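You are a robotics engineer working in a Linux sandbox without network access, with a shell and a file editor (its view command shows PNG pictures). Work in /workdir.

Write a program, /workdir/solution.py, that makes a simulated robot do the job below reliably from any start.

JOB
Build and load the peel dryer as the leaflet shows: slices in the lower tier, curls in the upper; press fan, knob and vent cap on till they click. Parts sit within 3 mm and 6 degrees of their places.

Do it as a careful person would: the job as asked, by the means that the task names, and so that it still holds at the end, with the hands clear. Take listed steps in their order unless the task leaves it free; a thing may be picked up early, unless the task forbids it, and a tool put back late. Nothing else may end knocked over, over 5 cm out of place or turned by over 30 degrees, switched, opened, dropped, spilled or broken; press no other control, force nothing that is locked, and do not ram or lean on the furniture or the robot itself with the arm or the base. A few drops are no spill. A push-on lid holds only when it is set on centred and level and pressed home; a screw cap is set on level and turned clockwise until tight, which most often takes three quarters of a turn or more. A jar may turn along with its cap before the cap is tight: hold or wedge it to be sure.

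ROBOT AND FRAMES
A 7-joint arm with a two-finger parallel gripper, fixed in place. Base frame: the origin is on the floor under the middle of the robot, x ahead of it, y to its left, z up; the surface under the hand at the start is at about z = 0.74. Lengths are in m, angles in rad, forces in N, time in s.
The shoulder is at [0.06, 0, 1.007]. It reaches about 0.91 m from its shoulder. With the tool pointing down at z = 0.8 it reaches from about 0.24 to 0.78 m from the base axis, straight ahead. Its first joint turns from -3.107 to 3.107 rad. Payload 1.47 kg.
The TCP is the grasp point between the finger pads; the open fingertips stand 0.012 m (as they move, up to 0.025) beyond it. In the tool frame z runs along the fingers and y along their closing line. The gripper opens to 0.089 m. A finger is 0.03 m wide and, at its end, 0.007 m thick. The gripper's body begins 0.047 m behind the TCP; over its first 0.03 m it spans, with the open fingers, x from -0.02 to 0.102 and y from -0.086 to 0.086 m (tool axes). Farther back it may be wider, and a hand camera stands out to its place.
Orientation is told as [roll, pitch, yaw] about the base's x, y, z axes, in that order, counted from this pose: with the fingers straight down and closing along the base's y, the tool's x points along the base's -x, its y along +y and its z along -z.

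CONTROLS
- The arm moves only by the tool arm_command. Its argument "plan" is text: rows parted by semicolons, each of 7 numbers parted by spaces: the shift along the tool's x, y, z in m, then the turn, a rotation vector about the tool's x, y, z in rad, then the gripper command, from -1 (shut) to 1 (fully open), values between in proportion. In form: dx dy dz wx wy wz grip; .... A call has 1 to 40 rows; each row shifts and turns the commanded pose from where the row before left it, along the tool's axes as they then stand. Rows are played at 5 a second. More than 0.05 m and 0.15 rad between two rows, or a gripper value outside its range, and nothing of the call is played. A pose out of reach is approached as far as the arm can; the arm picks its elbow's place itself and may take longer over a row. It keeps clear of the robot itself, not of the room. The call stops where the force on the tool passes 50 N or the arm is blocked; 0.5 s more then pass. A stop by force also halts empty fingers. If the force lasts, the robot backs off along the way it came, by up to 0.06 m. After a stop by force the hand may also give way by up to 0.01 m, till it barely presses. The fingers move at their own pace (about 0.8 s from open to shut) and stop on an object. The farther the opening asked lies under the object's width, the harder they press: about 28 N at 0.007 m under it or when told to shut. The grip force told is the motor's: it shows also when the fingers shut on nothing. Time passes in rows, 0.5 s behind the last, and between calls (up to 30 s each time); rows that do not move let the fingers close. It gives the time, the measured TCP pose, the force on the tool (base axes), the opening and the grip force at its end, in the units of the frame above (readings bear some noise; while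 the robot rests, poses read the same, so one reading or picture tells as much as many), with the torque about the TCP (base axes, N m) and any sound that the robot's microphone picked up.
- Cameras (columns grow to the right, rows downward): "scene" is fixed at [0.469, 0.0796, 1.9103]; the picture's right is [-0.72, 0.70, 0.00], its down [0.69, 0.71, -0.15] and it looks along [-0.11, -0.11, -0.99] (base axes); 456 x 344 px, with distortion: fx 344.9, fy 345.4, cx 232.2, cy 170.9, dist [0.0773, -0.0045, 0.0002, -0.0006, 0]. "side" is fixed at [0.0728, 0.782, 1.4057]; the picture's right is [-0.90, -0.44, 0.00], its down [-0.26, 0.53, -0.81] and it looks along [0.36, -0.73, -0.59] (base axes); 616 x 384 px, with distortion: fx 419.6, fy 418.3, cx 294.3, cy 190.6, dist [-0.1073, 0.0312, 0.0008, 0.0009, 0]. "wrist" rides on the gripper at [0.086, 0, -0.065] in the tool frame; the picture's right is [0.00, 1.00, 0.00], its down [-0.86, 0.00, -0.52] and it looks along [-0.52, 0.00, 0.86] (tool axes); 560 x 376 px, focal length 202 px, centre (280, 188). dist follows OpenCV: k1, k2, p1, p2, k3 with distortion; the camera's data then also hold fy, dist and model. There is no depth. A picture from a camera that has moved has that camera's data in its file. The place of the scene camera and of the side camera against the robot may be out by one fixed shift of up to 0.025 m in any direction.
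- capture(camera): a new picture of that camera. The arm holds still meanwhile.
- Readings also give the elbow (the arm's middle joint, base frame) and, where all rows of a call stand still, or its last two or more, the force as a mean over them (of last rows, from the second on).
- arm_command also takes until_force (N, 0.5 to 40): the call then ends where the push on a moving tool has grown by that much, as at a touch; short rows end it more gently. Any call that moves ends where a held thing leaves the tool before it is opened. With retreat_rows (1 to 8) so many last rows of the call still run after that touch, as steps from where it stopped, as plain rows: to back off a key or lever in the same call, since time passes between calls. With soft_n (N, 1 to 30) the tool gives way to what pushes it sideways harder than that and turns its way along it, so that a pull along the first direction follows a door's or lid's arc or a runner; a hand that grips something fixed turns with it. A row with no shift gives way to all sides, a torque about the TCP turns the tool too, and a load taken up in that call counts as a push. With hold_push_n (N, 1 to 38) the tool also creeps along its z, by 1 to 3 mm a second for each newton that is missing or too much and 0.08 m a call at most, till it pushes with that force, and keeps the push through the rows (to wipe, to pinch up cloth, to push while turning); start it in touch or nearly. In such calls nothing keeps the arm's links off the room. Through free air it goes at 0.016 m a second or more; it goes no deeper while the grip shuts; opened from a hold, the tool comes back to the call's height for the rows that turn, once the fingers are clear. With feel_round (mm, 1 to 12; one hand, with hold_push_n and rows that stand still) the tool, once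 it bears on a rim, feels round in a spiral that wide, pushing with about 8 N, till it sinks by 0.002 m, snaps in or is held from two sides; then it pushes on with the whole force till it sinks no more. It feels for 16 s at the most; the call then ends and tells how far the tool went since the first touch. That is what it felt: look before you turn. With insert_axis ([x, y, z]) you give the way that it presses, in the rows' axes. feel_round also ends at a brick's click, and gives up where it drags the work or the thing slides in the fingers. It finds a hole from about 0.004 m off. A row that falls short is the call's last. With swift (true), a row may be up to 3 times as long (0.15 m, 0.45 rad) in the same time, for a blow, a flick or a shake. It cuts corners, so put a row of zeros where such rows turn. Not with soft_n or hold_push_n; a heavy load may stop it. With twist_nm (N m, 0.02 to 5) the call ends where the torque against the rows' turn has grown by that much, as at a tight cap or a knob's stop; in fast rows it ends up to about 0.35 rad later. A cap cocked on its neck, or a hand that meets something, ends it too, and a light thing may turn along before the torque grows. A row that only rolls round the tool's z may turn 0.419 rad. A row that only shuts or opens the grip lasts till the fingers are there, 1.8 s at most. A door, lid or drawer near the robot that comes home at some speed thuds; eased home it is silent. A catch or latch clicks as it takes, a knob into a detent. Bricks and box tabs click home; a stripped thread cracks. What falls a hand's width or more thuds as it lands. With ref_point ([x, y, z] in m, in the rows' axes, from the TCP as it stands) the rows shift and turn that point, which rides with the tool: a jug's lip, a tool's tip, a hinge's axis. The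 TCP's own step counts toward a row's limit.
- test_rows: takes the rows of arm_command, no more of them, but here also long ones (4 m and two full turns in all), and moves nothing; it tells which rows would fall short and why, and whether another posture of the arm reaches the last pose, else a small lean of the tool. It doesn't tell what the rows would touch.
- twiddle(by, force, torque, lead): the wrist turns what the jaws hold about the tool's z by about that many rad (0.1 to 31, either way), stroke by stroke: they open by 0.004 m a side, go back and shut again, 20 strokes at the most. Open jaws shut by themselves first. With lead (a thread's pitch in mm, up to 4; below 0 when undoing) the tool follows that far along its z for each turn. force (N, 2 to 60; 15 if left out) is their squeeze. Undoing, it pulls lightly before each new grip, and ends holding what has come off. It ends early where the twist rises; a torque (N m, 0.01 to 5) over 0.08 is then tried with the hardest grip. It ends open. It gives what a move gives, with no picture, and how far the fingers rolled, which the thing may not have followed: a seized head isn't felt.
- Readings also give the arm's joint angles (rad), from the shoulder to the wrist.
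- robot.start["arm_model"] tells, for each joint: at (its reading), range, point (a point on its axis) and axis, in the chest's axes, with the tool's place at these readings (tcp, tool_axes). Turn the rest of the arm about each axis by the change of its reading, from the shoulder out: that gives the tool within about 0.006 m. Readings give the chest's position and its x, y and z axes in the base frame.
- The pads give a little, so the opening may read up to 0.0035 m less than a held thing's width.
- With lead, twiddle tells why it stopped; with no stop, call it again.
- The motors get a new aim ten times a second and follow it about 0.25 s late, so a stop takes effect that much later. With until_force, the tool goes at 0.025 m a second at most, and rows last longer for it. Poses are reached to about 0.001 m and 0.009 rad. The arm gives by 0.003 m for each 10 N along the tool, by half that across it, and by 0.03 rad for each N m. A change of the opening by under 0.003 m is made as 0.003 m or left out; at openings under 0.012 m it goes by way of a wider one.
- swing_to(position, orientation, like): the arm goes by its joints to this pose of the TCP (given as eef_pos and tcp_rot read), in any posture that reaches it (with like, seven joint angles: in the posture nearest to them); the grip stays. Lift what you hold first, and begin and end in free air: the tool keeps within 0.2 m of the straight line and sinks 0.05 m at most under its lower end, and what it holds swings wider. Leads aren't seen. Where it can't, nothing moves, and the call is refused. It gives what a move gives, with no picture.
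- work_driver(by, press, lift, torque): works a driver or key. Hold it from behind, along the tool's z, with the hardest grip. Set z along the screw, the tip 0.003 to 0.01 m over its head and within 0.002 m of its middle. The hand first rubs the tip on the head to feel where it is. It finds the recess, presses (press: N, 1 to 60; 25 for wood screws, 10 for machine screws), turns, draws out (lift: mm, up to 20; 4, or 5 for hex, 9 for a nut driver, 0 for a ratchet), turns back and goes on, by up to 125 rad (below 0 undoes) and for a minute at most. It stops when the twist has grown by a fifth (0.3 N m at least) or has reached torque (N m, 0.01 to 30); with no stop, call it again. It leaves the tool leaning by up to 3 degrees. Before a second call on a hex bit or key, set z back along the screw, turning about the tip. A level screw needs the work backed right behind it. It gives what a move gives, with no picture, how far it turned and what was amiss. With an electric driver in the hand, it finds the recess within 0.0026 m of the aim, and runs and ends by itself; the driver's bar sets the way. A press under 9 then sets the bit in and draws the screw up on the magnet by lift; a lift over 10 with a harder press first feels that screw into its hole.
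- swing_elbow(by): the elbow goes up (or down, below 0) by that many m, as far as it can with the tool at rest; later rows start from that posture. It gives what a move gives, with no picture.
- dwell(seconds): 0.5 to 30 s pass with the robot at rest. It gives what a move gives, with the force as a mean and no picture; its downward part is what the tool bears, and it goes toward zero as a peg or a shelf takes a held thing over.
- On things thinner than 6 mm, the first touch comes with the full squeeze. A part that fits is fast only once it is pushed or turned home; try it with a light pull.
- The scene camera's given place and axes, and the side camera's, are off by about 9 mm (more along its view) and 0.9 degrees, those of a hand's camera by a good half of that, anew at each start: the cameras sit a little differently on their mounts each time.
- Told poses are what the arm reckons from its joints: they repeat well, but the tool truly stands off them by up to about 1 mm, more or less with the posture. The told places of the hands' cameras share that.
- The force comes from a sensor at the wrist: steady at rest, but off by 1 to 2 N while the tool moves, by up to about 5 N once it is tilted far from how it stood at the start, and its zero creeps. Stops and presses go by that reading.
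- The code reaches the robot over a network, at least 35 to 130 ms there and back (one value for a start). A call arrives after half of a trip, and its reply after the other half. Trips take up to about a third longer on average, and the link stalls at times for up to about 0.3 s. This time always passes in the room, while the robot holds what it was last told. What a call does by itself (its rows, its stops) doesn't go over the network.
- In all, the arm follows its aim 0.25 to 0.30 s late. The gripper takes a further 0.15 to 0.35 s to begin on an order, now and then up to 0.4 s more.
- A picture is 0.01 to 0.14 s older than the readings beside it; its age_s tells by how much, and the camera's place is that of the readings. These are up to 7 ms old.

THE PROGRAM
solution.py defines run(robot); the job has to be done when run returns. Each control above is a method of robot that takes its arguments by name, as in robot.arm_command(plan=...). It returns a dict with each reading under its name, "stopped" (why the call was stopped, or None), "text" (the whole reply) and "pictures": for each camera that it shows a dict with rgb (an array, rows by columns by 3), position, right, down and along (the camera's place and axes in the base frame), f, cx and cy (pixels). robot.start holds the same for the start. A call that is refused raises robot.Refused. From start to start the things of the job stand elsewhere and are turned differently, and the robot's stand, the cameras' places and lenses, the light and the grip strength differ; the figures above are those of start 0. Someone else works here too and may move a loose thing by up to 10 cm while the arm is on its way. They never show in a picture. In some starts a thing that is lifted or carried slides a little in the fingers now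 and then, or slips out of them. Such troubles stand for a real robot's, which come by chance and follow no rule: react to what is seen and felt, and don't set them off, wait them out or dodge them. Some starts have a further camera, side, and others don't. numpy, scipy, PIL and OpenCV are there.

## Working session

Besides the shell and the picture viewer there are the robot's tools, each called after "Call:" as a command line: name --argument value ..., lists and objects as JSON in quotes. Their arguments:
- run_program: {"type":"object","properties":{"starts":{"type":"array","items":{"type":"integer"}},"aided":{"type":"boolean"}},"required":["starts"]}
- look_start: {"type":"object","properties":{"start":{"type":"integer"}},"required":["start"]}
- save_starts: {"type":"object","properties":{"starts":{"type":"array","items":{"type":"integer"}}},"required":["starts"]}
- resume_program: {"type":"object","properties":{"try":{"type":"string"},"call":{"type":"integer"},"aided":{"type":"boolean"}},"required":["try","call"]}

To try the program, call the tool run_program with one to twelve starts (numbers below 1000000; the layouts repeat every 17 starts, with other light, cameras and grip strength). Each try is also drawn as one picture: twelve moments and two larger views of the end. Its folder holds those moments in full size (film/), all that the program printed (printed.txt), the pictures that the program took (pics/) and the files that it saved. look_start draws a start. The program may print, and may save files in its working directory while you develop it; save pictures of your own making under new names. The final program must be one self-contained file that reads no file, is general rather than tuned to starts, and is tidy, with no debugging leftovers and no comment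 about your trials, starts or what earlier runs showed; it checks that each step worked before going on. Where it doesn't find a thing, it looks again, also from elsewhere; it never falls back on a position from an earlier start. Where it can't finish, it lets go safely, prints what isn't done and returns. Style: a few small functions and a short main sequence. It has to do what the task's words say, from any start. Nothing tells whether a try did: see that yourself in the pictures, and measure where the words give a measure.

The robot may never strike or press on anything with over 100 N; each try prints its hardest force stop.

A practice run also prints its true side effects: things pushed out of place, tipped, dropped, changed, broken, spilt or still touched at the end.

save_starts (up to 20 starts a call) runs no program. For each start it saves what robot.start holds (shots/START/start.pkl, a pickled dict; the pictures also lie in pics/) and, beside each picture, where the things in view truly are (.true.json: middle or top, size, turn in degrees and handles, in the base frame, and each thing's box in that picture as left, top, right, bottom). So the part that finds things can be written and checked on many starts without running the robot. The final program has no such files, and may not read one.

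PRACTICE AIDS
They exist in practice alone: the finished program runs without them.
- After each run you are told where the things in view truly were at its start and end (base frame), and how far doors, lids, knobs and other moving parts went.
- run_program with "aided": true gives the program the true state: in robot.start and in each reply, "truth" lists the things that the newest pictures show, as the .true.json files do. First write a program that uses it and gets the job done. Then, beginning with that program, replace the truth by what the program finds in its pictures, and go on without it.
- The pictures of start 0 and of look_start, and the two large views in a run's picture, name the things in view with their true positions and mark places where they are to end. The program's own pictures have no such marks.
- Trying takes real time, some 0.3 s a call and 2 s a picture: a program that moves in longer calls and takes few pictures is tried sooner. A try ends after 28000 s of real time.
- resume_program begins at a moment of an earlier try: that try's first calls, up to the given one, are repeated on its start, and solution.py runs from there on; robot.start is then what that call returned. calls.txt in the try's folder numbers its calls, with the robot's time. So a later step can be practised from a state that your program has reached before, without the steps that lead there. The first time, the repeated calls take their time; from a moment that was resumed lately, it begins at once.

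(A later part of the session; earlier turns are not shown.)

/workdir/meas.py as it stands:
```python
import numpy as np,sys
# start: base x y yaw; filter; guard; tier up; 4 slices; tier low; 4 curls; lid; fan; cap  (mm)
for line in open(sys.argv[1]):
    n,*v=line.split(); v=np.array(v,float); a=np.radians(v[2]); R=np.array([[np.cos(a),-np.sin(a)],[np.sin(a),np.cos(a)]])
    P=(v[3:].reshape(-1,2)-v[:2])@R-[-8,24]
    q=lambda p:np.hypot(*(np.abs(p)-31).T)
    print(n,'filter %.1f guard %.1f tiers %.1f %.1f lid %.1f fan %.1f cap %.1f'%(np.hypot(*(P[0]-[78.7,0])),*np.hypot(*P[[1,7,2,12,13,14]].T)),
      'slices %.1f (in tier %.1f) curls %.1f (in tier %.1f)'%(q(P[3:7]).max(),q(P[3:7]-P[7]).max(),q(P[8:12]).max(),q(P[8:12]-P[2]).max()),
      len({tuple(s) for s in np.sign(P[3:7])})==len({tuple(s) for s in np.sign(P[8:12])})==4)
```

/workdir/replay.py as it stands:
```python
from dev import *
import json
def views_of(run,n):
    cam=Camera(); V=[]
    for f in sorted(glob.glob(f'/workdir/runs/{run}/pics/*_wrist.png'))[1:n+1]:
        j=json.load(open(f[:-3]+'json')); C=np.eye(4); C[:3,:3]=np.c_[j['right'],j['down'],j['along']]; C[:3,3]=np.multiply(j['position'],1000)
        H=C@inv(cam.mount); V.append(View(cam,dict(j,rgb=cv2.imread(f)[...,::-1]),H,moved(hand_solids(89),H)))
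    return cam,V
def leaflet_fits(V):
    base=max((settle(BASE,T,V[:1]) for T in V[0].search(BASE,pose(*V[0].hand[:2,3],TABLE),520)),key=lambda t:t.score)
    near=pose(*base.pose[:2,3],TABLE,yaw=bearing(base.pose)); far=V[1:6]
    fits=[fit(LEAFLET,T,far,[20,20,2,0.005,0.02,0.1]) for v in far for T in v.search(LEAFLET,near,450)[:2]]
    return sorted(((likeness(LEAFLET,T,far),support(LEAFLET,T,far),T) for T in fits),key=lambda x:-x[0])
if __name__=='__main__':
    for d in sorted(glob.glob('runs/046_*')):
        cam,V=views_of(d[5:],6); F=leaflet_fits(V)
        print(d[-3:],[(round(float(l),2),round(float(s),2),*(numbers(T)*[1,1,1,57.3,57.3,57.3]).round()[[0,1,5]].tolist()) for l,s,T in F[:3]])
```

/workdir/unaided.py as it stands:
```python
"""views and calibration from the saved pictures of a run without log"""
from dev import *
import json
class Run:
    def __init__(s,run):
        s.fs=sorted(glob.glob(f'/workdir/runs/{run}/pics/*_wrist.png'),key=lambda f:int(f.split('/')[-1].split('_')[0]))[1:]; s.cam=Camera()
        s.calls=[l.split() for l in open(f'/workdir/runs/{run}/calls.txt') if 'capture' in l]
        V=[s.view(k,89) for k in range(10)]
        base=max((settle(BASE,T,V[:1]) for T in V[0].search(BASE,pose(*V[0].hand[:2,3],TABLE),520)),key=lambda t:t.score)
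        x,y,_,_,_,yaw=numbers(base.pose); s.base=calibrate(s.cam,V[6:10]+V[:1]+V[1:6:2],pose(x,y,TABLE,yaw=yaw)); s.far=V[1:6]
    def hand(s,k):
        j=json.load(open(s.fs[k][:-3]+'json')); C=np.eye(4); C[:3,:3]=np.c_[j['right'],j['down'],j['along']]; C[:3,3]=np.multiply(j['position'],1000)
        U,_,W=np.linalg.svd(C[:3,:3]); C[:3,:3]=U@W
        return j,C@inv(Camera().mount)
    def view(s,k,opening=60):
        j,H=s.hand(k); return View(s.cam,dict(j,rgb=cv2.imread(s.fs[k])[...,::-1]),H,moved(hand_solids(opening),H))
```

```bash
cd /workdir
cat > m080.txt <<'E'
231 486 -46 -89 512 -115 511 -37 510 -37 541 -67 478 -6 541 -5 480 -69 511 -36 540 -5 541 -68 478 -5 480 -69 510 -36 510 -37 510 -36
232 428 -28 -88 454 -97 450 -20 451 -19 482 -49 417 10 480 13 421 -51 451 -20 421 -51 483 -49 419 11 481 13 451 -20 451 -19 451 -20
233 466 -92 -89 490 -162 490 -83 490 -84 521 -115 458 -53 521 -53 460 -115 490 -84 460 -116 459 -54 522 -115 521 -53 489 -84 489 -83 489 -84
234 474 353 -45 541 321 485 376 486 377 485 333 529 378 441 376 487 420 486 377 529 376 442 377 486 330 485 420 485 376 485 376 485 376
235 394 419 -49 458 383 406 441 406 441 402 398 410 485 450 438 363 444 406 441 403 395 409 485 449 438 362 443 406 441 406 441 406 441
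236 513 -91 -91 536 -161 537 -83 538 -83 568 -116 507 -53 570 -54 507 -114 538 -84 567 -114 570 -53 505 -114 507 -52 538 -82 537 -83 538 -82
237 473 -83 -95 491 -154 497 -77 498 -77 526 -111 469 -44 531 -49 464 -106 498 -77 470 -44 526 -111 464 -105 531 -48 498 -76 497 -77 498 -76
238 440 -29 -88 466 -99 464 -20 463 -21 497 -52 495 11 432 10 433 -53 464 -21 495 -51 431 10 493 11 434 -53 463 -21 464 -20 463 -21
239 403 353 -45 470 321 414 377 415 377 414 420 459 376 416 332 371 377 415 376 369 376 415 333 415 421 459 375 414 377 414 376 414 377
240 530 6 -92 551 -65 554 13 554 13 586 41 520 -18 583 -20 524 44 553 12 584 43 524 44 520 -16 583 -21 555 12 554 13 555 12
241 422 18 -89 448 -51 446 26 447 26 415 -4 476 57 478 -3 414 57 446 26 415 -4 476 58 477 -3 414 56 447 27 446 27 447 27
242 391 279 128 329 320 378 257 378 257 374 213 384 300 421 252 334 261 378 257 382 301 422 252 373 214 335 261 377 258 378 257 377 258
E
python meas.py m080.txt; (nohup python leaf.py 080 > leaf080.txt 2>&1 &) ; sed -n 250,480p runs/080_start232/calls.txt | awk '{printf "%s:%s:%s ", $1,$2,$4}'; ls runs/080_start232/pics | grep png | tr '\n' ' '
```

```text
231 filter 1.5 guard 1.3 tiers 2.0 0.6 lid 1.6 fan 0.6 cap 1.6 slices 1.3 (in tier 1.6) curls 2.2 (in tier 1.6) True
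232 filter 0.9 guard 1.9 tiers 1.1 0.7 lid 1.1 fan 0.7 cap 1.1 slices 2.7 (in tier 1.9) curls 0.8 (in tier 0.1) True
233 filter 1.3 guard 0.6 tiers 0.4 0.4 lid 1.0 fan 1.0 cap 1.0 slices 1.2 (in tier 0.8) curls 1.2 (in tier 0.8) True
234 filter 1.0 guard 0.5 tiers 1.5 1.5 lid 0.5 fan 0.5 cap 0.5 slices 2.4 (in tier 1.5) curls 1.9 (in tier 3.2) True
235 filter 1.7 guard 0.9 tiers 0.9 0.9 lid 0.9 fan 0.9 cap 0.9 slices 2.0 (in tier 1.2) curls 2.2 (in tier 2.3) True
236 filter 1.1 guard 0.4 tiers 1.0 1.0 lid 1.7 fan 0.4 cap 1.7 slices 1.7 (in tier 0.8) curls 1.3 (in tier 1.6) True
237 filter 1.5 guard 0.6 tiers 0.4 0.4 lid 1.2 fan 0.6 cap 1.2 slices 0.7 (in tier 1.0) curls 1.0 (in tier 1.0) True
238 filter 0.5 guard 0.3 tiers 0.9 1.1 lid 1.1 fan 0.3 cap 1.1 slices 2.3 (in tier 1.4) curls 1.2 (in tier 1.1) True
239 filter 1.0 guard 1.4 tiers 0.8 1.5 lid 1.4 fan 0.5 cap 1.4 slices 1.7 (in tier 1.0) curls 1.7 (in tier 2.4) True
240 filter 0.7 guard 0.3 tiers 1.7 0.3 lid 1.4 fan 0.3 cap 1.4 slices 2.5 (in tier 1.3) curls 2.4 (in tier 2.1) True
241 filter 1.5 guard 0.4 tiers 0.4 1.2 lid 1.3 fan 0.6 cap 1.3 slices 1.2 (in tier 1.6) curls 1.2 (in tier 2.2) True
242 filter 0.4 guard 1.3 tiers 1.3 1.3 lid 0.1 fan 1.3 cap 0.1 slices 2.7 (in tier 1.4) curls 2.7 (in tier 1.4) True
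250:452.3:dwell 251:452.4:capture 252:455.5:swing_to 253:456.5:dwell 254:456.6:capture 255:459.7:swing_to 256:460.7:dwell 257:460.8:capture 258:471.8:swing_to 259:472.8:dwell 260:472.9:capture 261:474.0:swing_to 262:475.1:dwell 263:475.1:capture 264:477.8:swing_to 265:478.8:dwell 266:478.9:capture 267:481.2:arm_command 268:482.6:swing_to 269:483.6:dwell 270:483.6:capture 271:484.6:swing_to 272:488.0:arm_command 273:489.7:arm_command 274:490.9:arm_command 275:500.0:arm_command 276:508.5:arm_command 277:513.3:arm_command 278:514.2:swing_to 279:515.3:dwell 280:515.3:capture 281:519.5:arm_command 282:520.5:dwell 283:520.6:capture 284:522.9:arm_command 285:525.1:arm_command 286:527.0:arm_command 287:529.8:arm_command 288:531.0:arm_command 289:532.0:dwell 290:532.0:capture 291:534.0:arm_command 292:535.0:dwell 293:535.0:capture 294:536.5:arm_command 295:538.1:arm_command 296:539.4:arm_command 297:540.6:swing_to 298:541.7:dwell 299:541.7:capture 300:542.9:swing_to 301:544.0:dwell 302:544.0:capture 303:547.8:swing_to 304:548.8:dwell 305:548.9:capture 306:551.3:arm_command 307:553.7:swing_to 308:554.7:dwell 309:554.8:capture 310:556.8:swing_to 311:560.1:arm_command 312:562.2:arm_command 313:563.4:arm_command 314:571.1:arm_command 315:572.2:swing_to 316:573.2:dwell 317:573.2:capture 318:576.1:arm_command 319:577.2:dwell 320:577.2:capture 321:579.1:arm_command 322:581.1:arm_command 323:582.7:arm_command 324:584.2:arm_command 325:585.6:arm_command 326:587.1:swing_to 327:588.1:dwell 328:588.1:capture 329:589.3:swing_to 330:590.4:dwell 331:590.4:capture 332:593.5:arm_command 333:595.7:swing_to 334:599.8:arm_command 335:604.2:arm_command 336:605.6:arm_command 337:608.8:arm_command 338:610.7:arm_command 339:612.8:swing_to 340:613.9:dwell 341:613.9:capture 342:615.1:swing_to 343:616.1:dwell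 344:616.2:capture 345:620.0:swing_to 346:621.0:dwell 347:621.2:capture 348:623.3:arm_command 349:625.5:swing_to 350:626.5:dwell 351:626.6:capture 352:628.1:swing_to 353:631.7:arm_command 354:633.2:arm_command 355:634.4:arm_command 356:643.5:arm_command 357:644.9:arm_command 358:646.0:swing_to 359:647.0:dwell 360:647.1:capture 361:650.0:arm_command 362:651.0:dwell 363:651.1:capture 364:653.0:arm_command 365:655.0:arm_command 366:656.5:arm_command 367:658.3:arm_command 368:659.6:arm_command 369:661.2:swing_to 370:662.3:dwell 371:662.3:capture 372:663.5:swing_to 373:664.5:dwell 374:664.6:capture 375:669.0:swing_to 376:670.1:dwell 377:670.1:capture 378:673.4:arm_command 379:675.1:swing_to 380:676.1:dwell 381:676.2:capture 382:677.7:swing_to 383:681.2:arm_command 384:683.0:arm_command 385:684.1:arm_command 386:693.4:arm_command 387:696.9:arm_command 388:698.3:swing_to 389:699.5:dwell 390:699.5:capture 391:702.4:arm_command 392:703.5:dwell 393:703.5:capture 394:705.4:arm_command 395:707.4:arm_command 396:708.9:arm_command 397:710.5:arm_command 398:711.9:arm_command 399:713.5:swing_to 400:714.6:dwell 401:714.6:capture 402:715.8:swing_to 403:716.8:dwell 404:716.9:capture 405:720.4:swing_to 406:721.4:dwell 407:721.4:capture 408:723.9:arm_command 409:725.4:swing_to 410:726.4:dwell 411:726.5:capture 412:727.8:swing_to 413:731.4:arm_command 414:733.5:arm_command 415:735.0:arm_command 416:736.8:arm_command 417:738.1:arm_command 418:740.1:swing_to 419:741.2:dwell 420:741.2:capture 421:742.4:swing_to 422:743.4:dwell 423:743.5:capture 424:748.0:swing_to 425:749.0:dwell 426:749.0:capture 427:750.8:arm_command 428:752.3:swing_to 429:753.3:dwell 430:753.4:capture 431:754.7:swing_to 432:758.2:arm_command 433:759.8:arm_command 434:761.0:arm_command 435:769.9:arm_command 436:771.7:arm_command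 437:772.8:swing_to 438:773.8:dwell 439:773.8:capture 440:776.7:arm_command 441:777.7:dwell 442:777.8:capture 443:779.7:arm_command 444:781.7:arm_command 445:783.2:arm_command 446:784.8:arm_command 447:786.1:arm_command 448:788.0:swing_to 449:789.0:dwell 450:789.0:capture 451:790.2:swing_to 452:791.3:dwell 453:791.3:capture 454:794.4:arm_command 455:796.0:swing_to 456:800.3:arm_command 457:804.5:arm_command 458:806.3:arm_command 459:809.5:arm_command 460:811.4:arm_command 461:813.1:swing_to 462:814.1:dwell 463:814.2:capture 464:815.4:swing_to 465:816.4:dwell 466:816.4:capture 467:820.2:swing_to 468:821.2:dwell 469:821.3:capture 470:824.4:arm_command 471:825.9:swing_to 472:827.0:dwell 473:827.0:capture 474:827.9:swing_to 475:831.5:arm_command 476:833.2:arm_command 477:834.4:arm_command 478:843.6:arm_command 479:849.2:arm_command 480:850.5:swing_to 000_scene.png 000_side.png 000_wrist.png 003_wrist.png 007_wrist.png 010_wrist.png 014_wrist.png 017_wrist.png 021_wrist.png 025_wrist.png 028_wrist.png 032_wrist.png 035_wrist.png 039_wrist.png 044_wrist.png 054_wrist.png 058_wrist.png 118_wrist.png 122_wrist.png 133_wrist.png 137_wrist.png 164_wrist.png 168_wrist.png 177_wrist.png 180_wrist.png 212_wrist.png 216_wrist.png 225_wrist.png 228_wrist.png 235_wrist.png 241_wrist.png 244_wrist.png 252_wrist.png 255_wrist.png 261_wrist.png 264_wrist.png 267_wrist.png 272_wrist.png 287_wrist.png 290_wrist.png 293_wrist.png 296_wrist.png 300_wrist.png 303_wrist.png 307_wrist.png 318_wrist.png 321_wrist.png 328_wrist.png 331_wrist.png 338_wrist.png 341_wrist.png 344_wrist.png 348_wrist.png 357_wrist.png 360_wrist.png 368_wrist.png 371_wrist.png 382_wrist.png 385_wrist.png 388_wrist.png 392_wrist.png 402_wrist.png 405_wrist.png 413_wrist.png 416_wrist.png 419_wrist.png 423_wrist.png 433_wrist.png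 436_wrist.png 445_wrist.png 448_wrist.png 451_wrist.png 455_wrist.png 464_wrist.png 467_wrist.png 470_wrist.png 475_wrist.png 484_wrist.png 487_wrist.png 495_wrist.png 498_wrist.png 509_wrist.png 512_wrist.png 515_wrist.png 519_wrist.png 529_wrist.png 532_wrist.png 539_wrist.png 542_wrist.png 548_wrist.png 551_wrist.png 554_wrist.png 559_wrist.png 562_wrist.png 571_wrist.png 574_wrist.png 582_wrist.png 586_wrist.png 589_wrist.png 593_wrist.png 601_wrist.png 604_wrist.png 612_wrist.png 615_wrist.png 619_wrist.png 624_wrist.png 634_wrist.png 637_wrist.png 646_wrist.png 649_wrist.png 652_wrist.png 656_wrist.png 665_wrist.png 668_wrist.png 677_wrist.png 680_wrist.png 683_wrist.png 687_wrist.png 696_wrist.png 699_wrist.png 706_wrist.png 710_wrist.png 716_wrist.png 719_wrist.png 722_wrist.png 726_wrist.png 734_wrist.png 737_wrist.png 760_wrist.png 763_wrist.png 
```

View /workdir/runs/080_start232/film.png

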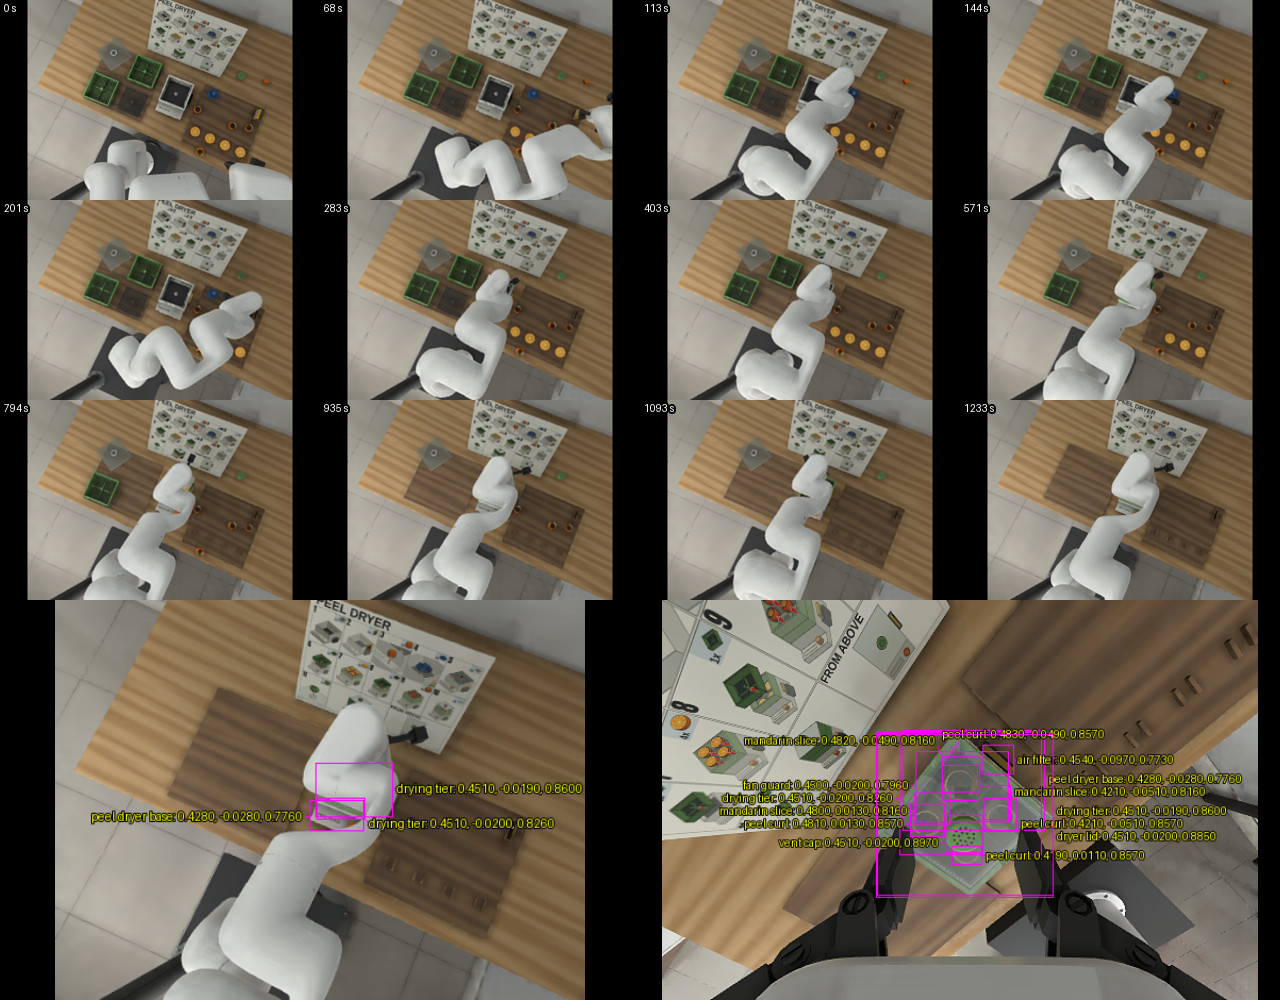

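```bash
cd /workdir && cat t30.py | head -50; echo ------; cat t35.py | head -40; sleep 200; cat leaf080.txt
```

```text
from unaided import *
import sys
for run in sys.argv[1:]:
    r=Run(run); print(run)
    H=[r.hand(k)[1] for k in range(len(r.fs))]; seen=[]
    for k in range(12,len(H)-1):
        for kind,z,tz,step in ((SLICE,73,66,STEPS[5]),(CURL,107,100,STEPS[7])):
            mid=r.base@pose(z=z)
            if abs(H[k][2,3]-mid[2,3]-150)<4 and abs(H[k+1][2,3]-mid[2,3]-120)<4 and abs(apart(H[k],mid)-50)<6 and abs(apart(H[k+1],mid)-35)<6:
                vs=[r.view(k,50),r.view(k+1,50)]
                T=fit(TIER,r.base@pose(z=tz),vs,[5,5,.7,.002,.002,.05]); base=T@pose(z=-tz)
                vs=[v.behind(moved(TIER.solids,T)) for v in vs]; out=[]
                for seat in step.seats:
                    F=fit(SEATED[kind],base@seat,vs,[3,3,.2,.002,.002,0]); s=likeness(kind,F,vs,TRUST)
                    out.append(f'({(inv(base@seat)@F)[0,3]:5.1f},{(inv(base@seat)@F)[1,3]:5.1f}) {s:.2f}' if s>.45 else ' '*18)
                print(' ',k,kind.name[0],'tier',(inv(r.base)@base)[:2,3].round(1),*out)
------
from unaided import *
import sys,json
for run in sys.argv[1:]:
    r=Run(run); n=run.split('start')[1]
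    J=json.load(open(f'shots/{n}/pics/000_scene.true.json')); t=[x for x in [v for v in J.values() if isinstance(v,list)][0] if 'base' in str(x.get('name'))][0]
    print(run,'base',numbers(r.base).round(3),{k:v for k,v in t.items() if k!='box'})
    H=[r.hand(k)[1] for k in range(len(r.fs))]
    for k in range(10,len(H)):
        if apart(H[k],r.base)>160: continue
        v=r.view(k,50); out=[]
        for kind,z in ((BASE,0),(TIER,66),(TIER,100),(LID,134)):
            T=fit(kind,r.base@pose(z=z),[v],[5,5,.7,.002,.002,.05]); s=likeness(kind,T,[v],TRUST)
            out.append((s,f'{kind.name}{z} {(T-r.base)[:2,3].round(1)} {s:.2f}'))
        print(' ',k,r.calls[k][0],max(out)[1], 'hand z',round(H[k][2,3]))
231 found 0.96 in 5s end: 9 views, support 0.97, moved 0 mm 0.1 deg
232 found 0.94 in 5s end: 8 views, support 0.95, moved 1 mm 0.1 deg
233 found 0.96 in 5s end: 9 views, support 0.98, moved 1 mm 0.2 deg
234 found 0.99 in 5s end: 11 views, support 1.01, moved 0 mm 0.2 deg
235 found 0.97 in 5s end: 8 views, support 0.97, moved 0 mm 0.3 deg
236 found 0.96 in 5s end: 13 views, support 0.96, moved 0 mm 0.1 deg
237 found 0.98 in 5s end: 12 views, support 0.97, moved 0 mm 0.0 deg
238 found 0.98 in 5s end: 5 views, support 0.99, moved 0 mm 0.2 deg
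239 found 0.98 in 5s end: 7 views, support 1.01, moved 0 mm 0.1 deg
240 found 0.97 in 5s end: 13 views, support 0.96, moved 1 mm 0.4 deg
241 found 0.96 in 5s end: 9 views, support 0.97, moved 1 mm 0.1 deg
242 found 0.98 in 5s end: 2 views, support 0.62, moved 1 mm 0.6 deg
```

Call:
save_starts --starts '[234,242]'

```text
shots/234: start.pkl, pics/000_scene.true.json, pics/000_wrist.true.json, pics/000_side.true.json
shots/242: start.pkl, pics/000_scene.true.json, pics/000_wrist.true.json, pics/000_side.true.json
```

```bash
cd /workdir && sleep 3; timeout 500 python t30.py 080_start234 080_start242 2>&1 | tail -40
```

```text
080_start234
  47 s tier [0.3 0.7]                                                                            
  53 s tier [0.2 0.9] ( -1.0,  0.6) 0.94                                                         
  57 s tier [0.4 0.8] ( -1.2,  0.7) 0.94                                                         
  63 s tier [-0.   0.9] ( -0.9,  0.8) 0.94                                       (  0.3,  1.4) 0.90
  65 s tier [0.  0.7] ( -1.0,  0.7) 0.94                                       (  0.2, -0.0) 0.89
  71 s tier [0.1 0.8] ( -0.9,  0.7) 0.93                    (  1.1,  0.5) 0.94 (  0.1,  0.2) 0.89
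  75 s tier [0.1 0.8] ( -1.0,  0.6) 0.95                    (  1.1,  0.3) 0.94 (  0.1, -0.1) 0.89
  81 s tier [0.1 0.7] ( -1.0,  0.7) 0.94 ( -0.8,  0.6) 0.83 (  1.2,  0.4) 0.94 (  0.1,  0.1) 0.90
  83 s tier [0.2 0.8] ( -0.9,  0.7) 0.94 ( -0.1, -0.4) 0.90 (  1.0,  0.4) 0.94 (  0.1, -0.0) 0.89
  97 c tier [-0.8  0.2] ( -0.0, -0.0) 0.82                                                         
  103 c tier [-0.8  0.2] (  0.1, -0.0) 0.79                                       (  0.3,  1.0) 0.70
  110 c tier [-1.   0.4] ( -0.0, -0.0) 0.81 ( -1.7, -0.1) 0.72                    (  0.3,  1.1) 0.70
  112 c tier [-0.8  0.2] ( -0.0, -0.1) 0.80 (  1.2, -0.6) 0.77                    (  0.1,  1.1) 0.76
  118 c tier [-0.9  0.1] ( -0.0, -0.0) 0.78 (  1.3, -0.5) 0.70 (  1.0,  0.2) 0.79 (  0.3,  1.0) 0.72
080_start242
  43 s tier [-0.3 -0.7]                                       ( -0.2, -0.5) 0.93                   
  49 s tier [-0.3 -0.7]                    ( -0.5, -0.8) 0.94 ( -0.2, -0.5) 0.93                   
  55 s tier [-0.3 -0.7]                    ( -0.5, -0.8) 0.95 ( -0.2, -0.6) 0.93 (  0.4,  0.3) 0.94
  61 s tier [-0.3 -0.7] ( -0.1, -1.6) 0.92 ( -0.4, -0.8) 0.94 ( -0.2, -0.7) 0.92 (  0.5,  0.2) 0.94
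  63 s tier [-0.3 -0.8] (  0.0,  0.4) 0.91 ( -0.5, -0.7) 0.95 ( -0.2, -0.5) 0.92 (  0.4,  0.4) 0.94
  77 c tier [-0.5 -0.1]                    ( -0.3, -0.4) 0.75                                      
  83 c tier [-0.5 -0.3]                    ( -0.2, -0.3) 0.77                    ( -0.7,  0.3) 0.74
  89 c tier [-0.6 -0.6]                    ( -0.3, -0.2) 0.75 (  1.2, -0.6) 0.70 ( -0.7,  0.4) 0.73
  95 c tier [-0.4 -0.6] ( -0.5,  0.0) 0.72 ( -0.3, -0.2) 0.75 (  1.2, -0.7) 0.66 ( -0.7,  0.2) 0.72
```

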